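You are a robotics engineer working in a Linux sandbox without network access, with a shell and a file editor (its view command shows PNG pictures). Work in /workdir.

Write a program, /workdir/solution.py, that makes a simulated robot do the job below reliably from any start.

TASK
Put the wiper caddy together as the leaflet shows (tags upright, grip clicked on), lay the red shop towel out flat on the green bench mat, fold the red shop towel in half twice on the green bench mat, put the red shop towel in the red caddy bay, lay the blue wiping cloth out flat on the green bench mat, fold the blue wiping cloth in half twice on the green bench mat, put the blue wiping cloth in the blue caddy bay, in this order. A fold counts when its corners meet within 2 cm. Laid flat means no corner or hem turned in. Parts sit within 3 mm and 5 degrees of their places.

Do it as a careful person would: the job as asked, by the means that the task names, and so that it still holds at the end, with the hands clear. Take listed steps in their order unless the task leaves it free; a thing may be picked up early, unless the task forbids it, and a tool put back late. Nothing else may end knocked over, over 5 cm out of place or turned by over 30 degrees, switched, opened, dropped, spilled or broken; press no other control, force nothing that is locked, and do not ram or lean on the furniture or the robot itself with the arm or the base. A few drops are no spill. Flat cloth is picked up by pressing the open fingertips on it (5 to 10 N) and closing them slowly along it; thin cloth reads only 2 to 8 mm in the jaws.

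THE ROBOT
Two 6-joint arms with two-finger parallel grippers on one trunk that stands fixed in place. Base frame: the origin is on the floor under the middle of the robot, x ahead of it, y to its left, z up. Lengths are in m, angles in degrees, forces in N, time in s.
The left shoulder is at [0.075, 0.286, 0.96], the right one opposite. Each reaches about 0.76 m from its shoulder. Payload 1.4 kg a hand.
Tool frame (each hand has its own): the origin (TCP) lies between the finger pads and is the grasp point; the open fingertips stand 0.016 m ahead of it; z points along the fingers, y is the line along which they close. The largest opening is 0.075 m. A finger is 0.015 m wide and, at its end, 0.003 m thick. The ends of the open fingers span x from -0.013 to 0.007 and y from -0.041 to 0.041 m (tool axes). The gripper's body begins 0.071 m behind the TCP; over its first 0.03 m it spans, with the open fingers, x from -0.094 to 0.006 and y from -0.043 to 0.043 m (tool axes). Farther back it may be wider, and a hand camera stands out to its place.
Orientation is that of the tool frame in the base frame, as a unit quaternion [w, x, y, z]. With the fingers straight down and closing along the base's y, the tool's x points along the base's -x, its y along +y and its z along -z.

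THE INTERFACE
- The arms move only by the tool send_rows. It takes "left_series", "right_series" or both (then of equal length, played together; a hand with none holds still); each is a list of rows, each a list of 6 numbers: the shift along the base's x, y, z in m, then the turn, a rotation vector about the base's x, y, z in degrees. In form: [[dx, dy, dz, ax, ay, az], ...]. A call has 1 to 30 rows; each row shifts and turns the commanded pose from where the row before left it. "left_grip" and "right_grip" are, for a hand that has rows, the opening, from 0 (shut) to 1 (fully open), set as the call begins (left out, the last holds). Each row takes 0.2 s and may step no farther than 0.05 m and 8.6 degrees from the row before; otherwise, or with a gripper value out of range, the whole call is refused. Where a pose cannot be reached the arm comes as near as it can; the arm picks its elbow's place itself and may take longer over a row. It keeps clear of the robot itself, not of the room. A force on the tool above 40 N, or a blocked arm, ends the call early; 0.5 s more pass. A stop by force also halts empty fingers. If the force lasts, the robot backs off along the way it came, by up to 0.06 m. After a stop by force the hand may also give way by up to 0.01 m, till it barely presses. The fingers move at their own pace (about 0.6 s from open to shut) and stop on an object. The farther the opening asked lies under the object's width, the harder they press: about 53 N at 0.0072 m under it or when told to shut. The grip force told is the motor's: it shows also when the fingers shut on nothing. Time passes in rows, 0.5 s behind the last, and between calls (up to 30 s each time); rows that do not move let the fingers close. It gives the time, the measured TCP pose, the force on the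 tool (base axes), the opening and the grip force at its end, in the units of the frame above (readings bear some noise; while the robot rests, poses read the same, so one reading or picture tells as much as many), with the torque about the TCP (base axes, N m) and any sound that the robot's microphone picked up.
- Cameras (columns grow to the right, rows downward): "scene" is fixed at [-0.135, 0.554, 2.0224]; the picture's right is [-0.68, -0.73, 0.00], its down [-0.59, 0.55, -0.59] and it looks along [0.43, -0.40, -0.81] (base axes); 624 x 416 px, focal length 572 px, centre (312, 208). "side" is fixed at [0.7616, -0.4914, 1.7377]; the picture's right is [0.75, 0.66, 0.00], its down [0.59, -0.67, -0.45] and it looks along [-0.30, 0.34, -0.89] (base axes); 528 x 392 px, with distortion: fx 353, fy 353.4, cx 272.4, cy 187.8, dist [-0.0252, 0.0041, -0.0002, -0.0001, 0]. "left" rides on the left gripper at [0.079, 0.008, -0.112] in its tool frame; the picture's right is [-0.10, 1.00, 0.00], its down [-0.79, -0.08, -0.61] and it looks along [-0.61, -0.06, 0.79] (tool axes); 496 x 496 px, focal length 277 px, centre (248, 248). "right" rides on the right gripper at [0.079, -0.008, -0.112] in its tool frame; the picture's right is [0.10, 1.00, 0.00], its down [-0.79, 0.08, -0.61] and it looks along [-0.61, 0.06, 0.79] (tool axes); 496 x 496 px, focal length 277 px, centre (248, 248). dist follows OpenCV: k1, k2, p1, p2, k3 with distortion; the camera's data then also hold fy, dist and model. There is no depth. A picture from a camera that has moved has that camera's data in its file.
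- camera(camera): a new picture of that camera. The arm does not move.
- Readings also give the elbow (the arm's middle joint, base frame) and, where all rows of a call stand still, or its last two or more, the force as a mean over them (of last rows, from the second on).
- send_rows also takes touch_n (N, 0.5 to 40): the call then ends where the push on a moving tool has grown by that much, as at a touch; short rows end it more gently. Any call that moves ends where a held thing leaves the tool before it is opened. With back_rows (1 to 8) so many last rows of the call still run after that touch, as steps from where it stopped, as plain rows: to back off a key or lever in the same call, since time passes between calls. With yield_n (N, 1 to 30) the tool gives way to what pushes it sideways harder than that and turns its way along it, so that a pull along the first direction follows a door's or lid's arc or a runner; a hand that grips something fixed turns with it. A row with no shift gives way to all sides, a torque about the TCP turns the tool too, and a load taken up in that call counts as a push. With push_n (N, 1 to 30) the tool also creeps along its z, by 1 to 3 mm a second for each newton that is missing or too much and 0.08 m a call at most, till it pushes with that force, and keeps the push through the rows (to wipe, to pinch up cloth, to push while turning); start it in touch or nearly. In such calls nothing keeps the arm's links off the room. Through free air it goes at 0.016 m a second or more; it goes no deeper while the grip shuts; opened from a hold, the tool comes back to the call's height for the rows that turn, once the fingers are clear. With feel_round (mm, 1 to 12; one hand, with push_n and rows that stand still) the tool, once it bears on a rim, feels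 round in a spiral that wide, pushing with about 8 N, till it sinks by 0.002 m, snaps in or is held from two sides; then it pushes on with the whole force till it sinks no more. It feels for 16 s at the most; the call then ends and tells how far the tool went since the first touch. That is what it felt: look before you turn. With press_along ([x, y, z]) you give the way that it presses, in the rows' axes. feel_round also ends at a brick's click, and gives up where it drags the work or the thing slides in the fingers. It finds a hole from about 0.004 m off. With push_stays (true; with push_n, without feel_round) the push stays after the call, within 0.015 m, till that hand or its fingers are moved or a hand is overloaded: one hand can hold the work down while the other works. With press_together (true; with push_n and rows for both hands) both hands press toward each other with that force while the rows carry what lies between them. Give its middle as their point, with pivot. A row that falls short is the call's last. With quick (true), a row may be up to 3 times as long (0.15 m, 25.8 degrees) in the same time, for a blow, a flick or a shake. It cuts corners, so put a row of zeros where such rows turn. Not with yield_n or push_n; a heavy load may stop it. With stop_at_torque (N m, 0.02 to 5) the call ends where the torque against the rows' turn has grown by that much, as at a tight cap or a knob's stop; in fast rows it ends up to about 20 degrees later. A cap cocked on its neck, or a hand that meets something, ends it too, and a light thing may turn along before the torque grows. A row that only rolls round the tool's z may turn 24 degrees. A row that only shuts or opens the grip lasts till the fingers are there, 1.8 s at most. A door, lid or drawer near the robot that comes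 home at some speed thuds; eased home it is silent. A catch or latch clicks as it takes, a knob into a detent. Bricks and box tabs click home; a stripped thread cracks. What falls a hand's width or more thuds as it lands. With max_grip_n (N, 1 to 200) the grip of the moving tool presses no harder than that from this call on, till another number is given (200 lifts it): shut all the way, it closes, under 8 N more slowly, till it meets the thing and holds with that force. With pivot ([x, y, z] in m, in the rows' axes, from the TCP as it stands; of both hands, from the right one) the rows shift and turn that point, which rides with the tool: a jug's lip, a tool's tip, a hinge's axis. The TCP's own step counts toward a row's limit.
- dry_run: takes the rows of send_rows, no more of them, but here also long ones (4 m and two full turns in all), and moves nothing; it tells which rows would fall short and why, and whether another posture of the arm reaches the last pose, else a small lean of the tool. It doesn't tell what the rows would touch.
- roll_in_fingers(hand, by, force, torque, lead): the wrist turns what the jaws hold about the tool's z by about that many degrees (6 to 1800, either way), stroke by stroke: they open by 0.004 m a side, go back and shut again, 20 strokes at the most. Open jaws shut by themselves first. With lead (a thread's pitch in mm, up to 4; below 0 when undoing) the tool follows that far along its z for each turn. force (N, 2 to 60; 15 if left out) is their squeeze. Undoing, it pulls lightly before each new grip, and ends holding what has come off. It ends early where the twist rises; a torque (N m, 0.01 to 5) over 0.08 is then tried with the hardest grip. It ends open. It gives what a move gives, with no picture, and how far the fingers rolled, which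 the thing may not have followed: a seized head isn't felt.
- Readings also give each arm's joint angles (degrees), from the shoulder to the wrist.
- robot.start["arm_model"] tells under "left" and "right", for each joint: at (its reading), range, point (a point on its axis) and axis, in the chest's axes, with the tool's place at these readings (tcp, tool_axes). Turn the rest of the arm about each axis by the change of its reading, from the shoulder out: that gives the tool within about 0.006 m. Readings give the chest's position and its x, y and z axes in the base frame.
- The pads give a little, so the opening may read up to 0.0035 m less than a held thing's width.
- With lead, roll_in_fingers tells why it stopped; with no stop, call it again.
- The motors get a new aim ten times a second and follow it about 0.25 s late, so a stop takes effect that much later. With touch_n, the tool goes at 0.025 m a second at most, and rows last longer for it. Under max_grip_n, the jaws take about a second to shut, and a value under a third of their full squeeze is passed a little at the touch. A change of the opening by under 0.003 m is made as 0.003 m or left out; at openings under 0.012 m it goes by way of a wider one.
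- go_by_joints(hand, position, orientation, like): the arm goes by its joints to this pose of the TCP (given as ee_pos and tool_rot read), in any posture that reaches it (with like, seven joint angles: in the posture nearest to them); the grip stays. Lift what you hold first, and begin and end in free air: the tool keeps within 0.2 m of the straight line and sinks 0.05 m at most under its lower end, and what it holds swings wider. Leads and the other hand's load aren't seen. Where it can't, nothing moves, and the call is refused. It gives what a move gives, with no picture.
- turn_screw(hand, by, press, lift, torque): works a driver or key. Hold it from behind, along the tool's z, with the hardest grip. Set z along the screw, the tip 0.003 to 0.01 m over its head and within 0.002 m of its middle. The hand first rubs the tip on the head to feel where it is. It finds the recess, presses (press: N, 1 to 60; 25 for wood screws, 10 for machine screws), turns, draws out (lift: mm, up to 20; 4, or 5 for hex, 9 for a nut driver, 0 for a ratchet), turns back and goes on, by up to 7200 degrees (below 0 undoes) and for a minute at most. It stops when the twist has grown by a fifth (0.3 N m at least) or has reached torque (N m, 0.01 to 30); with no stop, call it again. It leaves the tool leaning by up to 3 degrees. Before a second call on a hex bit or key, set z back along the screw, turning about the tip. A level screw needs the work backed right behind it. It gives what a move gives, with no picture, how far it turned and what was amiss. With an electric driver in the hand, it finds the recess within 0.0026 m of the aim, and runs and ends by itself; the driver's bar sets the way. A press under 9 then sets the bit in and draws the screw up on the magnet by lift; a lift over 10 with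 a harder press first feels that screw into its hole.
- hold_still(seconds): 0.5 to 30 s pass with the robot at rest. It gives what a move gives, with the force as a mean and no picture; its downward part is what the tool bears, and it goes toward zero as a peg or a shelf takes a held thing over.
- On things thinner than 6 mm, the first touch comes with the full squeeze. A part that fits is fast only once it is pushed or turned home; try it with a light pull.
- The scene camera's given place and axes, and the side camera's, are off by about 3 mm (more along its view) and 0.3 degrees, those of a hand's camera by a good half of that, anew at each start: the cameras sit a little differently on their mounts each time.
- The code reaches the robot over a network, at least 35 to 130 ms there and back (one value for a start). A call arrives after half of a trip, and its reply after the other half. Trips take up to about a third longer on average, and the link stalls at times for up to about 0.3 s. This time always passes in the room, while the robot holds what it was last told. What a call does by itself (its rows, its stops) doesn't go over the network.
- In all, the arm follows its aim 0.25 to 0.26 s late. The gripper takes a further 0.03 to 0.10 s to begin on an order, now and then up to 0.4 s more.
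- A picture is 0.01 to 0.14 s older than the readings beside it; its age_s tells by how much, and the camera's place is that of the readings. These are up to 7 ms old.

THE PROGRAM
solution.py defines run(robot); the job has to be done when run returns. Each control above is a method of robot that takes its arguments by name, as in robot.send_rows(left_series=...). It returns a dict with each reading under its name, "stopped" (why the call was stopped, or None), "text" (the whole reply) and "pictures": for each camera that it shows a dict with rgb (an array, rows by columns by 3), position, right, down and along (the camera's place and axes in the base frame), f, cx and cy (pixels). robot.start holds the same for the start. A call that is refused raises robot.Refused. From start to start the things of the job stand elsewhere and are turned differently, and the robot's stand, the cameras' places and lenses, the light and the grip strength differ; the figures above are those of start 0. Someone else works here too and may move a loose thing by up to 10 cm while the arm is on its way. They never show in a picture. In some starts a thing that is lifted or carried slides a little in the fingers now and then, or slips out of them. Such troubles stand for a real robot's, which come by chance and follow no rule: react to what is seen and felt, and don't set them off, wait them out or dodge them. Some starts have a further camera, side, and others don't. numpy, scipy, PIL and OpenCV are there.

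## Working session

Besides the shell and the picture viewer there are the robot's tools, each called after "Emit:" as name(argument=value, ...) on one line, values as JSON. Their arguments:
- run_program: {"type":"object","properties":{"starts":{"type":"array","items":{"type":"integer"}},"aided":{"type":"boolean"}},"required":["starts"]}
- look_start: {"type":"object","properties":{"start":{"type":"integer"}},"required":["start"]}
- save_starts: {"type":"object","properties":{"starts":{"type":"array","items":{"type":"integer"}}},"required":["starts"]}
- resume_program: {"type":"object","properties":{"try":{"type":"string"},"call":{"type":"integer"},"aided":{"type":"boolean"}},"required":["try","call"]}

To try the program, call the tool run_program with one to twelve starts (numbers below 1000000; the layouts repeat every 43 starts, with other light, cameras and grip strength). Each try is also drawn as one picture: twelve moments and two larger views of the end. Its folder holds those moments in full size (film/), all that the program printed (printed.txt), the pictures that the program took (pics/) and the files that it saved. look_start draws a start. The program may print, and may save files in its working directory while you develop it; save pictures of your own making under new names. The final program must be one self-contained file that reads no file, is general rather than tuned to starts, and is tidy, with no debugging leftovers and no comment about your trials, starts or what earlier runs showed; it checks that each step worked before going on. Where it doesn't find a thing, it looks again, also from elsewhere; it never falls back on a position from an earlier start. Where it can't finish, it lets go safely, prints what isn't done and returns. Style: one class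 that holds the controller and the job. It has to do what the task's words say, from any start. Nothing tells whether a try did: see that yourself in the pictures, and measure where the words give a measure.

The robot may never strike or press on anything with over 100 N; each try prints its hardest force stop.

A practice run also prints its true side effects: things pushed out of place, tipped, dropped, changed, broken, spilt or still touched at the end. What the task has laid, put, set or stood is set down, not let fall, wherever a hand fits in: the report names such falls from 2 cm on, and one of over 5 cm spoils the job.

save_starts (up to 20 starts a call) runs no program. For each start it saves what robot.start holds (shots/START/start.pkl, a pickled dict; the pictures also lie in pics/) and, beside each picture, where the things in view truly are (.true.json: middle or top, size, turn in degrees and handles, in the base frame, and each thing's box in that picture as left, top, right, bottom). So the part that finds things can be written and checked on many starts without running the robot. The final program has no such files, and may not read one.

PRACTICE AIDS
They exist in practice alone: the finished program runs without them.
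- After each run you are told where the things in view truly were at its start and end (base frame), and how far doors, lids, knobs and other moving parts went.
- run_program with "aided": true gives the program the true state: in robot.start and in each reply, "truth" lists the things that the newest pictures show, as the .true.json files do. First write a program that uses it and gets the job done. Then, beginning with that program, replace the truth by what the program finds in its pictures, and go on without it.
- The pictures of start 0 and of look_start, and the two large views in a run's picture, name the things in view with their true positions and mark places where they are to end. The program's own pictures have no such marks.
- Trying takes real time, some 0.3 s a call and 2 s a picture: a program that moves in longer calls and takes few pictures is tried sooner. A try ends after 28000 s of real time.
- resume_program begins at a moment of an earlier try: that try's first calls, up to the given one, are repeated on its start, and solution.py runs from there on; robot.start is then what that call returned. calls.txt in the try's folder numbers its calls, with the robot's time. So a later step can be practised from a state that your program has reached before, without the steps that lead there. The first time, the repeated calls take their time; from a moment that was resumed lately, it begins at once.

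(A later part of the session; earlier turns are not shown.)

```bash
cd /workdir; for s in 143 144 145 146 147 148 149 150 151 152; do echo == $s; grep -E "DROP|INSPECT|RESCUE|SETDOWN|HANDOVER|ANEW|SEAT|DONE|ERR|LATE|CRASH|INHAND" runs/047_start$s/dev.txt | cut -c1-170 | sed -E 's/ +/ /g'; done
```

```text
== 143
INSPECT divider 0.68 [-0.064 -0.467 0.008] 13 [0.21, 0.33, 0.36, 0.47] true [-0.064 -0.467 0.048] yaw 13.0 tilt 0
SEAT divider 0.81 [ 1. -1. 0.3] [-0.3 0.2 -0.3]
DONE divider 104.9
INSPECT grip 0.84 [ 0.194 -0.081 0. ] 87 [0.76, 0.79] true [ 0.195 -0.082 0.013] yaw -92.0 tilt 0
SETDOWN grip 0 0 [12. 12. -0. 1.]
INSPECT grip 0.66 [-0. -0.033 0.003] 0 [0.45, 0.39] true [-0.001 -0.033 0.015] yaw 0.0 tilt 0
SEAT grip 0.76 [ 1. -1.6 -0.8] [ 0.5 0.5 -0. ]
DONE grip 175.3
INSPECT red tag 0.52 [ 0.098 -0.455 0.006] 11 [0.14, 0.21, 0.22, 0.45] true [ 0.097 -0.456 0.041] yaw 11.0 tilt 0
ANEW
DROP red tag (-0.08, -0.05)
INSPECT red tag 0.25 [-0.105 0.022 0.007] 143 [0.32, 0.47, 0.45, 0.45] true [-0.081 0.055 0.004] yaw -34.0 tilt 90
RESCUE right red tag [ 22. -3. 0. -33.] 0.075
INSPECT red tag 0.22 [-0.095 0.04 0.008] 141 [0.74, 0.72, 0.43, 0.45] true [-0.071 0.073 0.004] yaw -34.0 tilt 90
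RESCUE right red tag [-0. -0. 0. 56.] 0.075
SETDOWN red tag 0 10 [ -0. -0. 0. -80.]
INSPECT red tag 0.21 [-0.017 -0.026 0.008] 105 [0.76, 0.71, 0.41, 0.42] true [ 0. -0.028 0.004] yaw -170.0 tilt 90
RESCUE left red tag [-15. -3. 0. -80.] 0.075
HANDOVER 0.001039154626897229
INHAND red tag [0.67, 0.67] (array([ 0.7, 1.1, -0.3]), array([ 0.1, -0. , -0.2])) (array([ 0.7, 1.1, -0.3]), array([ 0.1, -0. , -0.2]))
ANEW
SEAT red tag 0.6 [ 0.8 0.1 -3.3] [-0.3 -0.2 0.3]
DONE red tag 340.0
INSPECT blue tag 0.61 [ 0.193 -0.505 0.007] 32 [0.24, 0.39, 0.31, 0.39] true [ 0.193 -0.507 0.041] yaw 32.0 tilt 0
ANEW
DROP blue tag (0.2, -0.17)
INSPECT blue tag 0.23 [ 0.181 -0.125 0.006] 144 [0.64, 0.5, 0.27, 0.35] true [ 0.215 -0.106 0.002] yaw 55.0 tilt 90
ERR the blue tag has fallen where it cannot be grasped
== 144
INSPECT divider 0.71 [-0.066 -0.469 0.006] 177 [0.26, 0.32, 0.33, 0.48] true [-0.066 -0.469 0.048] yaw -3.0 tilt 0
DROP divider (0.1, -0.1)
INSPECT divider 0.3 [-0.14 -0.434 0.005] 175 [0.29, 0.33, 0.3, 0.38] true [ 0.184 -0.125 0.02 ] yaw -24.0 tilt 69
RESCUE right divider [-26. 1. 0. -3.] 0.022000000000000002
INSPECT divider 0.33 [-0.107 -0.439 0.003] 176 [0.35, 0.37, 0.47, 0.38] true [ 0.184 -0.125 0.02 ] yaw -24.0 tilt 69
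RESCUE right divider [-27. 1. 0. -2.] 0.022000000000000002
INSPECT divider 0.24 [-0.082 -0.457 0.005] 180 [0.28, 0.31, 0.31, 0.44] true [ 0.184 -0.125 0.02 ] yaw -24.0 tilt 69
RESCUE right divider [-28. 1. 0. -3.] 0.022000000000000002
INSPECT divider 0.29 [-0.083 -0.458 0.005] 179 [0.28, 0.28, 0.31, 0.39] true [ 0.184 -0.125 0.02 ] yaw -24.0 tilt 69
RESCUE right divider [-20. -4. 0. -2.] 0.022000000000000002
INSPECT divider 0.34 [-0.125 -0.439 0.004] 176 [0.33, 0.36, 0.44, 0.38] true [ 0.184 -0.125 0.02 ] yaw -24.0 tilt 69
RESCUE right divider [-26. 1. 0. -3.] 0.022000000000000002
INSPECT divider 0.25 [-0.083 -0.457 0.006] -1 [0.27, 0.31, 0.27, 0.39] true [ 0.184 -0.125 0.02 ] yaw -24.0 tilt 69
RESCUE right divider [-28. 2. 0. -3.] 0.022000000000000002
INSPECT divider 0.29 [-0.09 -0.458 0.006] 178 [0.28, 0.29, 0.32, 0.42] true [ 0.184 -0.125 0.02 ] yaw -24.0 tilt 69
RESCUE right divider [-28. 1. 0. -2.] 0.022000000000000002
INSPECT divider 0.27 [-0.095 -0.458 0.006] 178 [0.3, 0.27, 0.23, 0.41] true [ 0.184 -0.125 0.02 ] yaw -24.0 tilt 69
RESCUE right divider [-20. 1. 0. -2.] 0.022000000000000002
INSPECT divider 0.37 [-0.086 -0.442 0.005] -1 [0.36, 0.36, 0.29, 0.42] true [ 0.184 -0.125 0.02 ] yaw -24.0 tilt 69
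RESCUE right divider [-24. 1. 0. -2.] 0.022000000000000002
INSPECT divider 0.34 [-0.087 -0.441 0.003] 179 [0.37, 0.37, 0.27, 0.43] true [ 0.184 -0.125 0.02 ] yaw -24.0 tilt 69
RESCUE right divider [-21. 1. 0. -2.] 0.022000000000000002
INSPECT divider 0.23 [-0.083 -0.452 0.006] 180 [0.34, 0.37, 0.48, 0.42] true [ 0.184 -0.125 0.02 ] yaw -24.0 tilt 69
RESCUE right divider [-27. 1. 0. -2.] 0.022000000000000002
INSPECT divider 0.26 [-0.08 -0.459 0.006] -2 [0.26, 0.31, 0.24, 0.46] true [ 0.184 -0.125 0.02 ] yaw -24.0 tilt 69
ERR the divider does not go into its place
INSPECT grip 0.47 [ 0.207 -0.041 0. ] 94 [0.53, 0.54] true [ 0.208 -0.06 0.013] yaw -86.0 tilt 0
RESCUE right grip [ 2. -24. 0. -85.] 0.047
SETDOWN grip -90 -20 [ 61. -23. 0. 160.]
INSPECT grip 0.39 [-0.005 -0.041 0.001] 157 [0.62, 0.39] true [-0.003 -0.038 0.013] yaw 157.0 tilt 74
RESCUE right grip [ 11. -5. 0. -23.] 0.047
SETDOWN grip 0 -20 [ 62. -22. 0. 160.]
INSPECT grip 0.48 [ 0.006 -0.017 0.003] 159 [0.59, 0.41] true [ 0.008 -0.015 0.013] yaw -21.0 tilt 74
RESCUE right grip [-13. -1. 0. 160.] 0.047
SETDOWN grip 0 -20 [ 60. -28. 0. 157.]
INSPECT grip 0.47 [ 0.005 -0.017 0.002] 160 [0.58, 0.39] true [ 0.006 -0.016 0.013] yaw -20.0 tilt 74
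RESCUE right grip [-13. -1. 0. 161.] 0.047
SETDOWN grip 0 -20 [ 60. -28. 0. 157.]
LATE
== 145
INSPECT divider 0.67 [-0.078 -0.5 0.007] 175 [0.29, 0.31, 0.37, 0.44] true [-0.078 -0.5 0.048] yaw -6.0 tilt 0
SEAT divider 0.77 [ 1.2 -1.4 -0.5] [-0.2 0.1 -0.3]
DONE divider 102.5
INSPECT grip 0.84 [ 0.207 -0.074 0. ] 82 [0.75, 0.78] true [ 0.207 -0.074 0.013] yaw -98.0 tilt 0
SETDOWN grip 0 -10 [11. 19. -0. -8.]
INSPECT grip 0.68 [-0.002 -0.029 0.003] 171 [0.46, 0.52] true [-0.001 -0.029 0.015] yaw -9.0 tilt 0
DROP grip (0.2, -0.17)
INSPECT grip 0.63 [ 0.214 -0.18 0.001] 158 [0.45, 0.46] true [ 0.214 -0.18 0.013] yaw -21.0 tilt 0
INSPECT grip 0.33 [ 0.237 -0.168 0.001] 162 [0.3, 0.33] true [ 0.257 -0.176 0.013] yaw -19.0 tilt 0
INSPECT grip 0.77 [ 0.258 -0.175 -0. ] 161 [0.5, 0.57] true [ 0.257 -0.176 0.013] yaw -19.0 tilt 0
SETDOWN grip 0 0 [ -3. -44. 0. 2.]
INSPECT grip 0.68 [-0. -0.025 0.003] 0 [0.46, 0.41] true [ 0. -0.026 0.015] yaw 0.0 tilt 0
SEAT grip 0.76 [ 0.9 -1.5 -0.9] [0.4 0.5 0. ]
DONE grip 280.2
INSPECT red tag 0.53 [ 0.098 -0.46 0.006] 172 [0.12, 0.18, 0.21, 0.39] true [ 0.097 -0.461 0.041] yaw -8.0 tilt 0
ANEW
DROP red tag (0.12, -0.3)
INSPECT red tag 0.24 [ 0.305 -0.088 0.007] 84 [0.04, 0.1, 0.19, 0.2] true [ 0.149 -0.315 0.006] yaw 60.0 tilt 90
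INSPECT red tag 0.22 [ 0.134 -0.305 0.011] 61 [0.76, 0.73, 0.4, 0.42] true [ 0.149 -0.315 0.006] yaw 60.0 tilt 90
RESCUE right red tag [ -3. -4. 0. -30.] 0.075
SETDOWN red tag 0 20 [ -5. -2. 0. -70.]
INSPECT red tag 0.22 [-0.01 -0.042 0.008] 111 [0.76, 0.73, 0.41, 0.44] true [ 0. -0.03 0.004] yaw 20.0 tilt 90
RESCUE left red tag [-14. -5. 0. -70.] 0.075
HANDOVER 0.0030845920151611333
INHAND red tag [0.66, 0.66] (array([-0.6, 0.5, -8.3]), array([ 0.2, -1.1, -0.1])) (array([-0.5, 0.5, -8.6]), array([ 0.2, -1.2, -0.1]))
SEAT red tag 0.58 [ 0.8 -0.1 -2.7] [-0.2 -0.6 0.3]
DONE red tag 435.5
INSPECT blue tag 0.55 [ 0.321 -0.42 0.006] 156 [0.17, 0.17, 0.16, 0.33] true [ 0.322 -0.422 0.041] yaw -24.0 tilt 0
ANEW
INHAND blue tag [0.58, 0.58] (array([1. , 0.6, 1.8]), array([-0.1, 1.8, -0.2])) (array([1.2, 0.7, 2. ]), array([-0.1, 1.5, -0.2]))
ANEW
INHAND blue tag [0.59, 0.59] (array([-1.3, 0.4, 1.4]), array([ 0. , 0.4, -0.1])) (array([-1.3, 0.4, 1.4]), array([ 0. , 0.4, -0.1]))
ANEW
LATE
== 146
INSPECT divider 0.78 [-0.049 -0.5 0.006] 163 [0.26, 0.28, 0.27, 0.39] true [-0.049 -0.501 0.048] yaw -17.0 tilt 0
SEAT divider 0.78 [ 1.3 -1.7 -0.1] [-0.2 0.2 -0.3]
DONE divider 106.5
INSPECT grip 0.83 [ 0.221 -0.105 -0. ] 93 [0.76, 0.79] true [ 0.22 -0.106 0.013] yaw -87.0 tilt 0
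SETDOWN grip 0 0 [19. 0. -0. -0.]
INSPECT grip 0.64 [ 0.003 -0.037 0.002] 0 [0.43, 0.39] true [ 0.003 -0.037 0.015] yaw 0.0 tilt 0
SEAT grip 0.74 [ 1.3 -1.6 -0.8] [ 0.3 -0.3 -0.1]
DONE grip 190.2
INSPECT red tag 0.49 [ 0.106 -0.477 0.006] 5 [0.12, 0.16, 0.25, 0.43] true [ 0.106 -0.478 0.041] yaw 6.0 tilt 0
ANEW
DROP red tag (-0.08, -0.05)
INSPECT red tag 0.29 [-0.134 -0.026 0.008] 141 [0.35, 0.69, 0.43, 0.41] true [-0.116 0.006 0.004] yaw 51.0 tilt 90
RESCUE right red tag [-11. -11. 0. 143.] 0.075
SETDOWN red tag 0 10 [ 17. 3. -0. -80.]
INSPECT red tag 0.22 [-0.018 -0.025 0.007] 103 [0.74, 0.65, 0.4, 0.41] true [-0.001 -0.028 0.004] yaw -171.0 tilt 90
RESCUE left red tag [-15. -2. 0. -81.] 0.075
HANDOVER 0.0004947205990169373
INHAND red tag [0.67, 0.67] (array([-2. , -0.9, -5.4]), array([-0.1, 0.6, -0.2])) (array([-2. , -0.9, -5.6]), array([-0.1, 0.6, -0.2]))
SEAT red tag 0.58 [ 1.5 -0.3 -2.9] [-0.1 -0.4 0.2]
DONE red tag 337.9
INSPECT blue tag 0.59 [ 0.276 -0.463 0.005] 9 [0.16, 0.26, 0.26, 0.36] true [ 0.275 -0.463 0.041] yaw 10.0 tilt 0
ANEW
DROP blue tag (-0.08, -0.05)
INSPECT blue tag 0.13 [-0.152 -0.1 0.008] 93 [0.63, 0.61, 0.43, 0.38] true [-0.146 -0.082 0.004] yaw 133.0 tilt 90
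RESCUE right blue tag [ 10. -11. 0. 43.] 0.075
SETDOWN blue tag 0 0 [15. 0. -0. 90.]
INSPECT blue tag 0.12 [-0.012 -0.026 0.008] 110 [0.64, 0.6, 0.33, 0.32] true [ 0.001 -0.03 0.004] yaw 180.0 tilt 90
RESCUE left blue tag [-15. 0. 0. -90.] 0.075
HANDOVER 0.002562646943589854
INHAND blue tag [0.6, 0.6] (array([-0.7, -0.8, -6. ]), array([ 0.1, 0. , -0.1])) (array([-0.7, -0.9, -6. ]), array([ 0.1, -0. , -0.2]))
ANEW
INHAND blue tag [0.59, 0.59] (array([ 0.2, -1. , 2.6]), array([ 0.1, 0. , -0.2])) (array([ 0.2, -1. , 2.7]), array([ 0.1, -0. , -0.2]))
ANEW
INHAND blue tag [0.6, 0.6] (array([ 0.3, -0.8, 2.7]), array([ 0. , 0.2, -0. ])) (array([ 0.3, -0.8, 2.7]), array([0. , 0.2, 0. ]))
ANEW
LATE
== 147
INSPECT divider 0.76 [-0.062 -0.499 0.007] 149 [0.25, 0.38, 0.31, 0.37] true [-0.063 -0.498 0.048] yaw -31.0 tilt 0
DROP divider (0.1, -0.1)
INSPECT divider 0.21 [-0.106 -0.422 0.007] 143 [0.26, 0.3, 0.26, 0.35] true [ 0.097 -0.038 0.004] yaw 34.0 tilt 90
INSPECT divider 0.2 [ 0.25 -0.157 0.006] 31 [0.27, 0.45, 0.43, 0.33] true [ 0.097 -0.038 0.004] yaw 34.0 tilt 90
ERR the divider has fallen where it cannot be grasped
INSPECT grip 0.78 [ 0.251 -0.056 0. ] 63 [0.56, 0.67] true [ 0.251 -0.057 0.013] yaw -117.0 tilt 0
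ERR the grip is out of reach
INSPECT red tag 0.45 [ 0.098 -0.489 0.005] 147 [0.11, 0.11, 0.14, 0.27] true [ 0.096 -0.488 0.041] yaw -33.0 tilt 0
SEAT red tag 0.55 [ 1. -0. -3.1] [-0.2 -0.3 0.2]
DONE red tag 229.8
INSPECT blue tag 0.57 [ 0.216 -0.473 0.006] 17 [0.18, 0.29, 0.26, 0.35] true [ 0.215 -0.473 0.041] yaw 18.0 tilt 0
ANEW
INHAND blue tag [0.55, 0.55] (array([-2. , 0.7, 8.3]), array([ 0.4, 0. , -0.1])) (array([-2.1, 0.8, 8.5]), array([ 0.4, 0.1, -0.1]))
ANEW
INHAND blue tag [0.54, 0.54] (array([-0.3, 0.9, 7.8]), array([ 0.3, 0.7, -0. ])) (array([-0.3, 0.9, 7.9]), array([ 0.3, 0.6, -0. ]))
ANEW
INHAND blue tag [0.54, 0.55] (array([-0.5, 0.8, 7.1]), array([ 0.4, 0.4, -0.1])) (array([-0.5, 0.9, 7.2]), array([ 0.4, 0.5, -0.1]))
ANEW
INHAND blue tag [0.54, 0.55] (array([-0.5, 0.9, 7.5]), array([ 0.3, 0.7, -0.1])) (array([-0. , 1.2, 8.4]), array([ 0.6, -0.2, -0. ]))
SETDOWN blue tag -25 0 [65. -1. 0. -0.]
INSPECT blue tag 0.16 [-0.012 -0.041 0.009] 177 [0.58, 0.61, 0.32, 0.32] true [-0.005 -0.04 0.007] yaw -7.0 tilt 89
RESCUE left blue tag [-15. 2. 0. -97.] 0.075
HANDOVER 0.0017656471250901001
INHAND blue tag [0.56, 0.57] (array([ 0.5, 1. , -7.6]), array([ 0.4, 0.2, -0.1])) (array([ 0.5, 1. , -7.9]), array([ 0.4, 0.3, -0.2]))
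ANEW
INHAND blue tag [0.54, 0.54] (array([0. , 0.8, 7. ]), array([ 0.3, 0.4, -0.2])) (array([-0.1, 0.9, 7.3]), array([0.3, 0.3, 0. ]))
ANEW
INHAND blue tag [0.54, 0.54] (array([-0.4, 0.8, 7.7]), array([ 0.3, 0.4, -0.1])) (array([-0.4, 0.9, 7.8]), array([0.3, 0.4, 0. ]))
ANEW
LATE
== 148
INSPECT divider 0.77 [-0.065 -0.495 0.006] 165 [0.25, 0.29, 0.28, 0.4] true [-0.066 -0.495 0.048] yaw -15.0 tilt 0
SEAT divider 0.78 [ 0.1 -1.4 0.1] [-0.2 0.1 -0.2]
DONE divider 101.2
INSPECT grip 0.57 [ 0.3 -0.252 0. ] 149 [0.45, 0.49] true [ 0.298 -0.252 0.013] yaw 149.0 tilt 0
SETDOWN grip 0 0 [ 13. -41. 0. -6.]
INSPECT grip 0.65 [-0.001 -0.03 0.002] -179 [0.44, 0.4] true [-0.001 -0.03 0.015] yaw -179.0 tilt 0
DROP grip (0.0, -0.08)
INSPECT grip 0.4 [-0.034 -0.046 0.004] 44 [0.38, 0.68] true [-0.035 -0.046 0.015] yaw -135.0 tilt 180
RESCUE right grip [-0. -0. 0. 45.] 0.047
SETDOWN grip -115 10 [64. 11. -0. 10.]
INSPECT grip 0.35 [ 0.006 -0.052 0.002] 8 [0.61, 0.34] true [ 0.006 -0.048 0.013] yaw -173.0 tilt 74
RESCUE right grip [-12. -1. 0. 7.] 0.047
SETDOWN grip -5 10 [61. 10. -0. 10.]
INSPECT grip 0.63 [ 0.001 -0.034 0.002] 10 [0.43, 0.36] true [ 0.001 -0.035 0.015] yaw -170.0 tilt 0
SEAT grip 0.74 [ 0.3 -2.2 -1.5] [ 0.4 -0.1 -0. ]
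DONE grip 261.3
INSPECT red tag 0.5 [ 0.088 -0.502 0.005] 9 [0.14, 0.29, 0.25, 0.44] true [ 0.086 -0.503 0.041] yaw 9.0 tilt 0
ANEW
DROP red tag (0.12, -0.3)
INSPECT red tag 0.18 [ 0.249 -0.096 0.007] 78 [0.05, 0.12, 0.17, 0.25] true [ 0.164 -0.357 0.006] yaw 54.0 tilt 90
INSPECT red tag 0.16 [ 0.143 -0.354 0.01 ] 146 [0.67, 0.57, 0.35, 0.38] true [ 0.164 -0.357 0.006] yaw 54.0 tilt 90
ERR the red tag has fallen where it cannot be grasped
INSPECT blue tag 0.51 [ 0.199 -0.5 0.004] 162 [0.15, 0.16, 0.23, 0.33] true [ 0.196 -0.5 0.041] yaw -18.0 tilt 0
ANEW
INHAND blue tag [0.59, 0.59] (array([-4. , -0.1, 2.4]), array([ 0.1, 0.1, -0.1])) (array([-4. , -0.1, 2.5]), array([ 0.1, 0.1, -0.1]))
ANEW
INHAND blue tag [0.59, 0.59] (array([-0.3, 0.2, 1.6]), array([ 0.3, 0.3, -0.1])) (array([-0.3, 0.2, 1.7]), array([ 0.4, 0.2, -0.1]))
ANEW
INHAND blue tag [0.59, 0.59] (array([0.3, 0.1, 3.8]), array([ 0.2, -0. , -0.2])) (array([0.3, 0.1, 3.8]), array([ 0.1, 0. , -0.2]))
ANEW
INHAND blue tag [0.59, 0.59] (array([0.6, 0.1, 2. ]), array([ 0.2, -0.5, 0.1])) (array([0.6, 0.1, 2.1]), array([ 0.2, -0.5, 0.1]))
SETDOWN blue tag -25 10 [64. 12. -0. 10.]
INSPECT blue tag 0.19 [-0.007 -0.036 0.008] 109 [0.64, 0.49, 0.36, 0.35] true [ 0.003 -0.042 0.004] yaw 12.0 tilt 90
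RESCUE left blue tag [-15. -3. 0. -78.] 0.075
HANDOVER 0.0011975102344422422
INHAND blue tag [0.6, 0.6] (array([-2.8, 0.2, -4.1]), array([ 0.2, 1.1, -0.1])) (array([-2.9, 0.1, -4.2]), array([ 0.2, 1.1, -0.1]))
ANEW
LATE
== 149
INSPECT divider 0.63 [-0.067 -0.458 0.009] 175 [0.24, 0.32, 0.37, 0.4] true [-0.066 -0.457 0.048] yaw -5.0 tilt 0
SEAT divider 0.76 [-1.3 -0.4 1.1] [-0.4 0.3 0.3]
DONE divider 103.8
INSPECT grip 0.78 [ 0.201 -0.064 0.001] 66 [0.64, 0.71] true [ 0.203 -0.065 0.013] yaw -113.0 tilt 0
SETDOWN grip 0 0 [-11. -28. 0. 3.]
INSPECT grip 0.67 [ 0.001 -0.031 0.003] -180 [0.44, 0.39] true [ 0.001 -0.032 0.015] yaw -180.0 tilt 0
SEAT grip 0.74 [-1. -0.2 0.3] [ 0.2 0.2 -0. ]
DONE grip 176.3
INSPECT red tag 0.45 [ 0.096 -0.464 0.007] 5 [0.12, 0.26, 0.25, 0.38] true [ 0.097 -0.465 0.041] yaw 6.0 tilt 0
ANEW
DROP red tag (0.12, -0.3)
INSPECT red tag 0.25 [ 0.375 -0.224 0.007] 97 [0.04, 0.09, 0.18, 0.17] true [ 0.156 -0.266 0.006] yaw -56.0 tilt 90
INSPECT red tag 0.22 [ 0.135 -0.249 0.011] 25 [0.7, 0.64, 0.42, 0.37] true [ 0.156 -0.266 0.006] yaw -56.0 tilt 90
RESCUE right red tag [ 6. -8. 0. 34.] 0.075
SETDOWN red tag 0 20 [ -9. -3. 0. -70.]
INSPECT red tag 0.22 [-0.011 -0.044 0.008] 110 [0.74, 0.64, 0.47, 0.43] true [-0.001 -0.033 0.004] yaw -159.0 tilt 90
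RESCUE left red tag [-14. -5. 0. -70.] 0.075
HANDOVER 0.0037860247274309478
INHAND red tag [0.66, 0.66] (array([-0.4, -1.5, -8. ]), array([-0.1, 0.1, -0.1])) (array([-0.3, -1.5, -8.1]), array([-0.1, 0.2, -0.2]))
SEAT red tag 0.6 [ 0.9 -0.6 -2.4] [-0. -0. 0.2]
DONE red tag 338.3
INSPECT blue tag 0.53 [ 0.273 -0.449 0.007] 11 [0.14, 0.25, 0.25, 0.34] true [ 0.275 -0.451 0.041] yaw 12.0 tilt 0
ANEW
DROP blue tag (0.0, -0.08)
INSPECT blue tag 0.21 [-0.037 -0.091 0.008] 104 [0.3, 0.57, 0.35, 0.39] true [-0.004 -0.07 0.004] yaw 13.0 tilt 90
RESCUE right blue tag [-15. 0. 0. 101.] 0.075
SETDOWN blue tag 0 10 [ 12. 3. -0. -80.]
INSPECT blue tag 0.17 [-0.016 -0.029 0.008] 103 [0.65, 0.6, 0.35, 0.35] true [ 0.001 -0.033 0.004] yaw -169.0 tilt 90
RESCUE left blue tag [-15. -3. 0. -79.] 0.075
HANDOVER 0.0032141593922457787
INHAND blue tag [0.58, 0.58] (array([-0.7, -1.5, -6.6]), array([-0. , -0.1, -0.1])) (array([-0.6, -1.5, -6.8]), array([-0. , -0.1, -0.1]))
ANEW
INHAND blue tag [0.58, 0.58] (array([ 0.2, -1.6, 2.2]), array([-0.2, 0.7, -0.1])) (array([ 0.2, -1.6, 2.3]), array([-0.2, 0.6, -0.1]))
ANEW
INHAND blue tag [0.58, 0.58] (array([-0. , -1.6, 1.9]), array([-0. , 0.2, -0.3])) (array([-0. , -1.6, 1.9]), array([-0. , 0.1, -0.2]))
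ANEW
LATE
== 150
INSPECT divider 0.59 [-0.063 -0.483 0.007] 2 [0.21, 0.27, 0.31, 0.38] true [-0.064 -0.483 0.048] yaw 2.0 tilt 0
DROP divider (0.0, -0.05)
INSPECT divider 0.14 [-0.065 -0.177 0.005] 35 [0.31, 0.33, 0.36, 0.37] true [-0.003 0.013 0.004] yaw 43.0 tilt 90
ERR the divider has fallen where it cannot be grasped
INSPECT grip 0.77 [ 0.243 -0.129 -0.001] 82 [0.69, 0.72] true [ 0.242 -0.129 0.013] yaw 82.0 tilt 0
SETDOWN grip 0 0 [-16. -41. 0. 7.]
INSPECT grip 0.65 [ 0.005 -0.026 0.004] 1 [0.42, 0.43] true [ 0.003 -0.026 0.02 ] yaw 0.0 tilt 0
DROP grip (0.12, -0.3)
INSPECT grip 0.23 [ 0.143 -0.608 -0.001] 0 [0.26, 0.24] true [ 0.126 -0.289 0.017] yaw 22.0 tilt 0
INSPECT grip 0.69 [ 0.127 -0.288 0.004] 23 [0.49, 0.64] true [ 0.126 -0.289 0.017] yaw 22.0 tilt 0
SETDOWN grip 0 0 [-0. -8. 0. -0.]
INSPECT grip 0.66 [ 0. -0.029 0.005] -180 [0.42, 0.43] true [-0.001 -0.029 0.02 ] yaw 0.0 tilt 0
INHAND grip [0.61, 0.61] (array([-3. , 1.1, 3.6]), array([-0. , 2.2, -1.1])) (array([-3.5, 1.4, 3.9]), array([-0.2, 1.4, -0.6]))
INHAND grip [0.58, 0.58] (array([-0.7, 1.4, 0.5]), array([-0.3, -0.3, -0.6])) (array([-0.7, 1.4, 0.5]), array([-0.3, -0.3, -0.6]))
INHAND grip [0.6, 0.6] (array([ 0. , 1.6, -0.1]), array([-0.5, -0.9, -0.3])) (array([ 0. , 1.6, -0.1]), array([-0.5, -0.9, -0.3]))
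INHAND grip [0.62, 0.62] (array([ 0.9, 1.4, -0.5]), array([-0.1, 1. , -0.8])) (array([ 0.9, 1.4, -0.5]), array([-0.1, 1. , -0.8]))
SETDOWN grip 0 0 [ 0. -2. 0. 1.]
INSPECT grip 0.66 [ 0.005 -0.027 0.004] 1 [0.43, 0.41] true [ 0.004 -0.028 0.02 ] yaw 1.0 tilt 0
INHAND grip [0.61, 0.61] (array([-3.4, 1.4, 4.6]), array([-0.1, 1.9, -0.7])) (array([-3.4, 1.4, 4.6]), array([-0.1, 2. , -0.8]))
INHAND grip [0.62, 0.62] (array([-0.3, 1.4, 0.1]), array([-0.2, 0.1, -0.7])) (array([-0.3, 1.4, 0.1]), array([-0.2, 0.1, -0.7]))
INHAND grip [0.62, 0.62] (array([ 0.1, 1.5, -0. ]), array([-0.1, 0.3, -0.6])) (array([ 0.1, 1.5, -0. ]), array([-0.1, 0.3, -0.6]))
INHAND grip [0.6, 0.6] (array([ 0.1, 1.6, -0.1]), array([-0.1, 0. , -0.5])) (array([ 0.1, 1.6, -0.1]), array([-0.1, 0. , -0.5]))
SETDOWN grip 0 0 [ 0. -3. 0. 1.]
LATE
== 151
INSPECT divider 0.73 [-0.062 -0.479 0.006] 171 [0.26, 0.3, 0.34, 0.46] true [-0.062 -0.479 0.048] yaw -9.0 tilt 0
SEAT divider 0.78 [ 1.2 -1.4 0.1] [-0.2 0.1 -0.3]
DONE divider 104.1
INSPECT grip 0.76 [ 0.158 -0.098 0.002] 73 [0.56, 0.7] true [ 0.158 -0.098 0.015] yaw 73.0 tilt 0
SETDOWN grip 0 0 [ 0. -20. 0. -0.]
INSPECT grip 0.64 [ 0.001 -0.03 0.002] -180 [0.44, 0.39] true [ 0.001 -0.031 0.015] yaw 0.0 tilt 0
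SETDOWN grip 0 0 [ 0. 0. -0. -0.]
INSPECT grip 0.64 [-0. -0.031 0.003] 180 [0.44, 0.39] true [ 0. -0.031 0.015] yaw 0.0 tilt 0
DROP grip (-0.05, -0.3)
INSPECT grip 0.26 [ 0.072 -0.607 -0.001] 0 [0.27, 0.25] true [-0.038 -0.32 0.016] yaw 37.0 tilt 90
INSPECT grip 0.49 [-0.04 -0.317 0.006] 35 [0.64, 0.44] true [-0.038 -0.32 0.016] yaw 37.0 tilt 90
RESCUE right grip [ 16. 19. -0. -141.] 0.047
SETDOWN grip 0 0 [55. -6. 0. -2.]
INSPECT grip 0.63 [-0. -0.033 0.002] 2 [0.42, 0.37] true [ 0. -0.033 0.015] yaw -178.0 tilt 0
SETDOWN grip 0 0 [ 0. 0. -0. -0.]
INSPECT grip 0.64 [ 0. -0.031 0.002] 0 [0.43, 0.39] true [ 0. -0.031 0.015] yaw 180.0 tilt 0
SETDOWN grip 0 0 [-0. -0. 0. 0.]
INSPECT grip 0.64 [ 0.001 -0.03 0.002] 180 [0.43, 0.39] true [ 0.001 -0.031 0.015] yaw 180.0 tilt 0
SETDOWN grip 0 0 [ 0. -0. 0. 0.]
INSPECT grip 0.64 [ 0.002 -0.028 0.002] 0 [0.44, 0.39] true [ 0.002 -0.029 0.015] yaw -180.0 tilt 0
SEAT grip 0.74 [ 1.3 -1.2 -1.3] [ 0.1 0.2 -0. ]
DONE grip 349.7
INSPECT red tag 0.51 [ 0.101 -0.496 0.006] 6 [0.12, 0.29, 0.24, 0.39] true [ 0.1 -0.497 0.041] yaw 6.0 tilt 0
DROP red tag (0.2, -0.17)
INSPECT red tag 0.19 [ 0.17 -0.122 0.006] 143 [0.28, 0.31, 0.27, 0.3] true [ 0.201 -0.1 0.003] yaw -36.0 tilt 91
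INSPECT red tag 0.12 [ 0.213 -0.086 0.005] 0 [0.49, 0.38, 0.34, 0.28] true [ 0.201 -0.1 0.003] yaw -36.0 tilt 91
RESCUE right red tag [ 20. -15. 0. 53.] 0.075
SETDOWN red tag 0 20 [-24. -9. 0. -70.]
INSPECT red tag 0.22 [-0.012 -0.041 0.008] 109 [0.73, 0.59, 0.48, 0.43] true [-0.001 -0.029 0.004] yaw -161.0 tilt 90
RESCUE left red tag [-14. -5. 0. -71.] 0.075
HANDOVER -0.0014031964255747445
INHAND red tag [0.65, 0.65] (array([-2.8, 1.1, -3.4]), array([-0.3, 1.7, -0.4])) (array([-2.9, 1.1, -3.4]), array([-0.3, 1.8, -0.4]))
ANEW
SEAT red tag 0.57 [ 1.1 0.1 -3.8] [-0.2 0. 0.3]
DONE red tag 505.6
INSPECT blue tag 0.51 [ 0.215 -0.491 0.006] 144 [0.16, 0.16, 0.24, 0.3] true [ 0.213 -0.492 0.041] yaw -36.0 tilt 0
ANEW
LATE
== 152
INSPECT divider 0.7 [-0.062 -0.476 0.006] 16 [0.25, 0.27, 0.31, 0.45] true [-0.063 -0.478 0.048] yaw 16.0 tilt 0
SEAT divider 0.79 [-0.1 -1.5 -1.2] [-0.1 0.2 -0.1]
DONE divider 100.0
INSPECT grip 0.7 [ 0.188 -0.032 0.001] 12 [0.37, 0.44] true [ 0.188 -0.033 0.014] yaw -169.0 tilt 2
SETDOWN grip 0 0 [ -0. -32. 0. 0.]
INSPECT grip 0.67 [-0.002 -0.032 0.003] 0 [0.46, 0.4] true [-0.002 -0.032 0.015] yaw -180.0 tilt 0
SEAT grip 0.76 [-0. -1.6 -1.3] [0.3 0.3 0.1]
DONE grip 165.9
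INSPECT red tag 0.55 [ 0.089 -0.472 0.005] 23 [0.13, 0.28, 0.27, 0.41] true [ 0.088 -0.473 0.041] yaw 24.0 tilt 0
ANEW
DROP red tag (0.12, -0.3)
INSPECT red tag 0.27 [ 0.338 -0.208 0.007] 93 [0.04, 0.14, 0.19, 0.17] true [ 0.178 -0.367 0.006] yaw 95.0 tilt 90
INSPECT red tag 0.13 [ 0.164 -0.346 0.01 ] 3 [0.69, 0.49, 0.32, 0.35] true [ 0.178 -0.367 0.006] yaw 95.0 tilt 90
ERR the red tag has fallen where it cannot be grasped
INSPECT blue tag 0.55 [ 0.24 -0.47 0.005] 164 [0.16, 0.18, 0.18, 0.33] true [ 0.238 -0.471 0.041] yaw -16.0 tilt 0
ANEW
DROP blue tag (-0.05, -0.3)
INSPECT blue tag 0.13 [0.093 0.21 0.005] 164 [0.05, 0.16, 0.18, 0.16] true [-0.039 -0.35 0.006] yaw 8.0 tilt 90
INSPECT blue tag 0.21 [ 0.139 -0.306 0.011] 90 [0.31, 0.29, 0.3, 0.21] true [-0.039 -0.35 0.006] yaw 8.0 tilt 90
INSPECT blue tag 0.13 [0.094 0.209 0.005] 165 [0.06, 0.16, 0.18, 0.18] true [-0.039 -0.35 0.006] yaw 8.0 tilt 90
INSPECT blue tag 0.11 [ 0.154 -0.305 0.011] 117 [0.31, 0.32, 0.33, 0.29] true [-0.039 -0.35 0.006] yaw 8.0 tilt 90
INSPECT blue tag 0.33 [ 0.336 -0.17 0.008] 91 [0.05, 0.19, 0.22, 0.18] true [-0.039 -0.35 0.006] yaw 8.0 tilt 90
INSPECT blue tag 0.14 [-0.049 -0.343 0.01 ] 152 [0.75, 0.63, 0.42, 0.4] true [-0.039 -0.35 0.006] yaw 8.0 tilt 90
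RESCUE right blue tag [20. 3. -0. 98.] 0.075
INSPECT blue tag 0.15 [-0.053 -0.333 0.011] 61 [0.73, 0.67, 0.43, 0.41] true [-0.035 -0.349 0.006] yaw 7.0 tilt 90
RESCUE right blue tag [-20. -3. 0. -82.] 0.075
INSPECT blue tag 0.16 [-0.042 -0.341 0.011] 152 [0.76, 0.65, 0.41, 0.42] true [-0.033 -0.348 0.006] yaw 8.0 tilt 90
RESCUE right blue tag [-30. -4. 0. -82.] 0.075
SETDOWN blue tag 0 20 [-28. -11. 0. -69.]
INSPECT blue tag 0.17 [-0.02 -0.027 0.008] 113 [0.65, 0.53, 0.42, 0.39] true [-0.003 -0.031 0.004] yaw 22.0 tilt 90
RESCUE left blue tag [-14. -6. 0. -68.] 0.075
HANDOVER 0.0022438788468167256
INHAND blue tag [0.6, 0.6] (array([-1.3, -0.7, -5.2]), array([ 0.2, 1.1, -0.1])) (array([-1.3, -0.8, -5.4]), array([ 0.2, 1.2, -0.2]))
ANEW
INHAND blue tag [0.6, 0.6] (array([-0.1, -0.9, 1.5]), array([ 0.2, 0.3, -0.3])) (array([-0.1, -0.9, 1.5]), array([ 0.2, 0.3, -0.3]))
ANEW
LATE
```

```bash
cd /workdir; grep -n "" runs/047_start147/dev.txt | sed -n '/INSPECT blue tag/,$p' | head -40 | cut -c1-200 | sed -E 's/ +/ /g'; echo; grep -n "" runs/047_start145/dev.txt | sed -n '/INSPECT blue tag/,$p' | head -24 | cut -c1-200 | sed -E 's/ +/ /g'; echo;  grep -n "" runs/047_start150/dev.txt | sed -n '/INSPECT grip 0.66/,$p' | head -24 | cut -c1-200 | sed -E 's/ +/ /g'
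```

```text
123:INSPECT blue tag 0.57 [ 0.216 -0.473 0.006] 17 [0.18, 0.29, 0.26, 0.35] true [ 0.215 -0.473 0.041] yaw 18.0 tilt 0
124:### MARK found call 104 real 611 sim 240.8
125:GRASP blue tag 33 0 0 0 0.033600000000000005 0 0.019
126:105 fly 7r 4s t=247 | r [202.2, -479.1, 111.9] e[1.9, -0.7, 4.4] F[2.1, -2.0, 0.2] op 19.2/0 {'max_grip_n': 200} 
127:106 look right support 0 innov [-1.1 0.5 -0.7] [ 0.04 0.04 -0.06] caddy [ 41.1 -305.5] -0.08
128:LAST 0.4894590897116263
129:107 take_part 2r 1s t=248 | r [200.8, -478.9, 86.7] e[1.0, -0.7, 2.3] F[0.4, 0.4, 0.6] op 19.2/0 
130:108 move_on 5r 1s t=250 | r [209.7, -477.0, 56.0] e[0.5, -1.6, 2.3] F[-3.6, 0.9, 0.5] op 19.2/0 
131:109 take_part 1r 1s t=251 | r [210.8, -477.1, 56.7] e[1.5, -1.9, 3.0] F[0.1, -0.2, 0.7] op 3.0/52 
132:REPORT 110 blue tag true [ 75. -272. 2.] yaw 18 tilt 0 caddy [0. 0.]
133:111 take_part 4r 2s t=252 | r [209.9, -478.0, 88.5] e[0.6, -3.1, 0.1] F[2.2, -2.0, 0.6] op 3.0/52 
134:112 fly 19r 6s t=257 | r [34.1, -70.9, 65.9] e[0.9, -0.6, 2.1] F[0.1, -0.7, 0.2] op 3.0/53 
135:113 move_on 3r 2s t=258 | r [36.2, -67.8, 57.8] e[3.9, 1.5, 8.9] F[0.1, -0.7, 0.7] op 3.0/52 
136:114 take_anew 1r 1s t=259 | r [35.5, -68.1, 56.0] e[3.1, 1.2, 7.1] F[0.8, 0.0, 0.7] op 10.0/0 
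137:115 take_anew 7r 2s t=261 | r [43.8, -64.4, 56.2] e[0.5, 0.1, 1.8] F[-2.2, -1.9, 1.0] op 10.0/0 
138:116 take_anew 1r 1s t=262 | r [44.2, -65.0, 55.6] e[1.1, -0.4, 1.4] F[1.5, 0.4, 0.9] op 3.0/52 
139:ANEW
140:REPORT 117 blue tag true [-98. 138. 3.] yaw 0 tilt 0 caddy [0. 0.] belief [-97.1 137.3 -2.6] [ 0.4 0. -0. ]
141:118 fly 11r 4s t=265 | r [141.9, -204.9, 113.3] e[0.6, -2.1, -2.1] F[4.2, 1.0, -0.2] op 3.0/52 
142:119 look right support 97 innov [-1.6 1.1 -0.8] [-0.01 0.17 -0.12] caddy [ 40.7 -304.3] 0.01
143:REPORT 120 blue tag true [ 0. -1. 58.] yaw 0 tilt 10 caddy [0. 0.] belief [10.5 -1.9 55.7] [ 1.7 -9.9 -0.1]
144:121 fit_in 3r 2s t=267 | r [146.6, -196.9, 107.8] e[0.6, 0.3, 1.8] F[-3.6, -0.5, 0.1] op 3.0/52 
145:122 move_on 3r 2s t=268 | r [147.2, -197.1, 102.0] e[2.0, -0.8, 3.7] F[4.4, -0.4, 0.0] op 3.0/52 
146:REPORT 123 blue tag true [ 5. 6. 47.] yaw 0 tilt 11 caddy [0. 0.] belief [16.4 8.1 44.8] [ 3.9 -10.3 0.3]
147:125 move_on 31r 11s t=276 | r [145.0, -203.0, 80.0] e[6.4, -1.7, 7.6] F[-1.2, -0.3, 2.0] op 3.0/52 
148:REPORT 126 blue tag true [ 4. -1. 28.] yaw 0 tilt 9 caddy [0. 0.] belief [12.9 -0. 22.4] [ 1.6 -8.9 -0. ]
149:REPORT 127 blue tag true [ 4. -1. 28.] yaw 0 tilt 9 caddy [0. 0.] belief [12.9 -0. 22.4] [ 1.6 -8.9 -0. ]
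150:128 fit_in 5r 3s t=278 | r [139.2, -204.2, 106.7] e[-1.2, -2.7, -3.3] F[-2.2, -0.8, 0.0] op 3.0/52 
151:129 fly 10r 4s t=281 | r [-80.8, -251.1, 320.8] e[0.4, -0.3, -0.9] F[-0.8, -0.2, -1.1] op 3.0/52 
152:130 look right support 127 innov [-0.7 0.1 -0.2] [ 0.08 0.06 -0.04] 
153:131 look right support 126 innov [-0.2 -0. -0.4] [ 0.11 0.11 -0.04] caddy [ 40. -304.7] 0.02
154:132 fly 19r 6s t=288 | r [41.6, -71.8, 81.1] e[0.9, -1.0, 1.6] F[0.8, 1.4, 0.1] op 3.0/51 | l [-16.3, 66.1, 213.9] e[0.1, -0.5, 1.4] F[1.7, -0.1, -0.4] op 75.1/0 
155:133 look left support 136 innov [-0.4 2. -1.8] [0.17 0.2 0. ] caddy [ 39.4 -305.1] -0.03
156:134 look right support 162 innov [ 0.4 -0.2 -0.1] [-0.11 0. -0.16] caddy [ 40.5 -305.1] -0.10
157:135 park 15r 4s t=292 | l [-170.3, 435.5, 250.1] e[0.6, -0.7, -0.0] F[0.9, -0.1, 0.3] op 75.1/0 
158:INHAND blue tag [0.55, 0.55] (array([-2. , 0.7, 8.3]), array([ 0.4, 0. , -0.1])) (array([-2.1, 0.8, 8.5]), array([ 0.4, 0.1, -0.1]))
159:136 fly 8r 3s t=295 | r [43.4, -69.6, 62.9] e[1.4, 0.5, 3.2] F[1.1, 0.2, 1.0] op 3.0/53 
160:137 move_on 3r 1s t=296 | r [43.3, -70.2, 54.7] e[2.7, -0.1, 11.0] F[-1.0, -1.0, 3.1] op 3.0/51 
161:138 take_anew 1r 2s t=297 | r [43.4, -70.3, 51.6] e[2.7, 0.0, 7.9] F[-1.1, -0.3, 0.4] op 10.0/0 
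162:139 take_anew 2r 1s t=298 | r [42.1, -71.0, 55.9] e[0.7, -1.7, 1.4] F[-0.6, -0.8, 0.3] op 10.0/0 

317:INSPECT blue tag 0.55 [ 0.321 -0.42 0.006] 156 [0.17, 0.17, 0.16, 0.33] true [ 0.322 -0.422 0.041] yaw -24.0 tilt 0
318:### MARK found call 266 real 836 sim 446.1
319:GRASP blue tag 54 0 0 0 0.033600000000000005 180 0.019
320:267 fly 8r 5s t=452 | r [299.4, -412.8, 102.7] e[0.5, -0.7, 4.5] F[3.5, -1.2, -1.0] op 19.0/0 {'max_grip_n': 200} 
321:268 look right support 0 innov [-1.3 0.6 -0.4] [-0.07 -0.03 -0.02] caddy [ 39.4 -305.8] -0.02
322:LAST 0.41509604302515823
323:269 take_part 2r 1s t=454 | r [300.3, -410.9, 82.4] e[1.0, -0.7, 7.2] F[2.4, -0.5, -0.1] op 19.0/0 
324:270 move_on 5r 1s t=455 | r [315.0, -413.9, 49.7] e[1.9, 1.0, 5.4] F[-4.2, 0.8, 0.1] op 19.0/0 
325:271 take_part 1r 1s t=456 | r [315.4, -414.1, 50.2] e[2.2, 0.7, 5.9] F[-1.4, 0.3, 0.0] op 3.0/57 
326:REPORT 272 blue tag true [ 184. -216. 2.] yaw -24 tilt 0 caddy [0. 0.]
327:273 take_part 4r 2s t=458 | r [312.8, -413.9, 75.3] e[-0.1, 1.0, -3.6] F[1.7, -0.2, -0.6] op 3.0/57 
328:274 fly 19r 6s t=462 | r [33.3, -69.1, 61.5] e[1.2, 1.5, 3.5] F[0.2, 0.4, 0.0] op 3.0/57 
329:275 move_on 3r 2s t=463 | r [32.3, -70.6, 47.6] e[1.8, 0.6, 5.8] F[-1.1, 0.1, 1.7] op 3.0/57 
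330:276 take_anew 1r 1s t=464 | r [31.8, -70.5, 46.6] e[1.1, 0.8, 4.8] F[-0.5, -0.3, 0.4] op 10.0/0 
331:277 take_anew 11r 3s t=467 | r [41.8, -71.3, 58.2] e[1.9, 1.1, 3.9] F[0.0, -0.4, -0.4] op 10.0/0 
332:278 take_anew 1r 1s t=468 | r [41.9, -71.2, 58.3] e[1.9, 1.4, 4.0] F[0.0, -0.5, 0.4] op 3.0/58 
333:ANEW
334:REPORT 279 blue tag true [-98. 131. -2.] yaw 0 tilt 0 caddy [0. 0.] belief [-98.3 129.4 -1.9] [-0.1 -0.1 0.1]
335:280 fly 11r 5s t=471 | r [142.1, -204.7, 118.0] e[1.7, -2.2, 0.8] F[3.9, 0.6, -0.1] op 3.0/57 
336:281 look right support 115 innov [-1.8 0.1 -0.6] [-0.08 0.17 -0.04] caddy [ 40.9 -304. ] 0.06
337:REPORT 282 blue tag true [ 1. -3. 56.] yaw 0 tilt 9 caddy [0. 0.] belief [ 9.4 -1.9 58.3] [ 1.9 -9.5 0.1]
338:283 fit_in 3r 1s t=473 | r [148.7, -197.4, 110.5] e[1.1, -0.8, 2.7] F[-4.3, -1.3, -1.3] op 3.0/57 
339:284 move_on 3r 2s t=474 | r [146.6, -197.1, 97.1] e[0.1, -1.4, -1.8] F[-1.7, -0.4, 0.2] op 3.0/57 
340:REPORT 285 blue tag true [ 8. 5. 37.] yaw 0 tilt 10 caddy [0. 0.] belief [14.1 7.5 37.6] [ 3.6 -9.5 0.2]

153:INSPECT grip 0.66 [ 0. -0.029 0.005] -180 [0.42, 0.43] true [-0.001 -0.029 0.02 ] yaw 0.0 tilt 0
154:### MARK found call 128 real 559 sim 244.0
155:GRASP grip 0 0 0 0 0.021 180 0.039
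156:129 fly 11r 5s t=251 | r [-2.1, -28.1, 82.0] e[-2.2, 0.5, 1.4] F[-0.1, 0.2, 0.4] op 39.0/0 {'max_grip_n': 200} 
157:130 look right support 132 innov [ 0.7 -0.5 0.1] [-0.02 -0.05 -0.07] caddy [ 40.9 -305.1] -0.20
158:LAST 0.6585133936838571
159:131 take_part 2r 1s t=253 | r [-0.2, -28.8, 60.4] e[-1.0, 0.2, 2.8] F[-1.6, -1.1, -0.4] op 39.0/0 
160:132 move_on 5r 1s t=254 | r [0.7, -28.8, 26.4] e[-1.0, 0.5, 3.6] F[-1.2, -0.8, 0.2] op 39.0/0 
161:133 take_part 1r 1s t=255 | r [0.8, -28.8, 25.9] e[-0.8, 0.4, 3.1] F[-0.9, 0.0, 0.3] op 23.0/55 
162:REPORT 134 grip true [278. 41. -67.] yaw -90 tilt 0 caddy [0. 0.]
163:135 take_part 4r 2s t=257 | r [-1.2, -29.6, 54.3] e[-2.9, -0.2, -3.5] F[2.0, 1.2, -1.5] op 23.0/56 
164:136 fly 18r 5s t=261 | r [41.3, -304.2, 137.6] e[0.3, 0.7, 2.6] F[-0.2, 0.8, 0.2] op 23.0/55 
165:137 look right support 20 innov [-0.9 0.1 -0.8] [ 0.3 -0.14 0.09] caddy [ 40.7 -305.7] 0.14
166:REPORT 138 grip true [-1. 1. 44.] yaw 0 tilt 0 caddy [0. 0.] belief [ 1.7 -0.7 41.5] [-0.5 -0.5 -0.2]
167:139 fit_in 2r 1s t=263 | r [40.3, -304.3, 121.3] e[-0.4, 1.6, 1.5] F[-2.1, -0.5, -0.3] op 23.0/55 
168:140 move_on 2r 1s t=264 | r [41.4, -306.7, 113.7] e[0.4, 0.5, 2.4] F[0.0, -0.1, 0.8] op 23.0/55 
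169:REPORT 141 grip true [-2. 1. 21.] yaw 0 tilt 0 caddy [0. 0.] belief [-1. -0.8 17.9] [-0.1 -0. 0.1]
170:142 move_on 3r 1s t=265 | r [39.6, -306.8, 101.7] e[-0.7, -0.5, 3.1] F[-0.3, -0.6, 0.6] op 23.0/55 
171:REPORT 143 grip true [-2. 3. 9.] yaw 0 tilt 0 caddy [0. 0.] belief [-1. 1. 5.8] [-0.1 -0. 0.1]
172:144 push_home 7r 2s t=267 | r [24.6, -299.3, 60.8] e[0.3, -1.0, 2.7] F[-0.8, -0.2, -0.5] op 23.0/55 
173:145 push_home 4r 2s t=269 | r [16.0, -294.0, 39.0] e[0.5, -0.7, 2.6] F[0.0, -1.2, -0.7] op 23.0/55 
174:146 push_home 4r 1s t=270 | r [11.2, -291.1, 27.3] e[4.6, -2.6, 12.1] F[-1.1, 0.0, 4.0] op 23.0/55 
175:147 push_home 6r 3s t=272 | r [38.1, -307.5, 93.7] e[-1.6, -1.0, -2.1] F[-1.7, 0.6, -1.2] op 23.0/56 
176:REPORT 148 grip true [-3. 4. 1.] yaw 0 tilt 1 caddy [0. 0.] belief [-1.6 2.7 -2.1] [ 0.2 -0.3 0.3]
```

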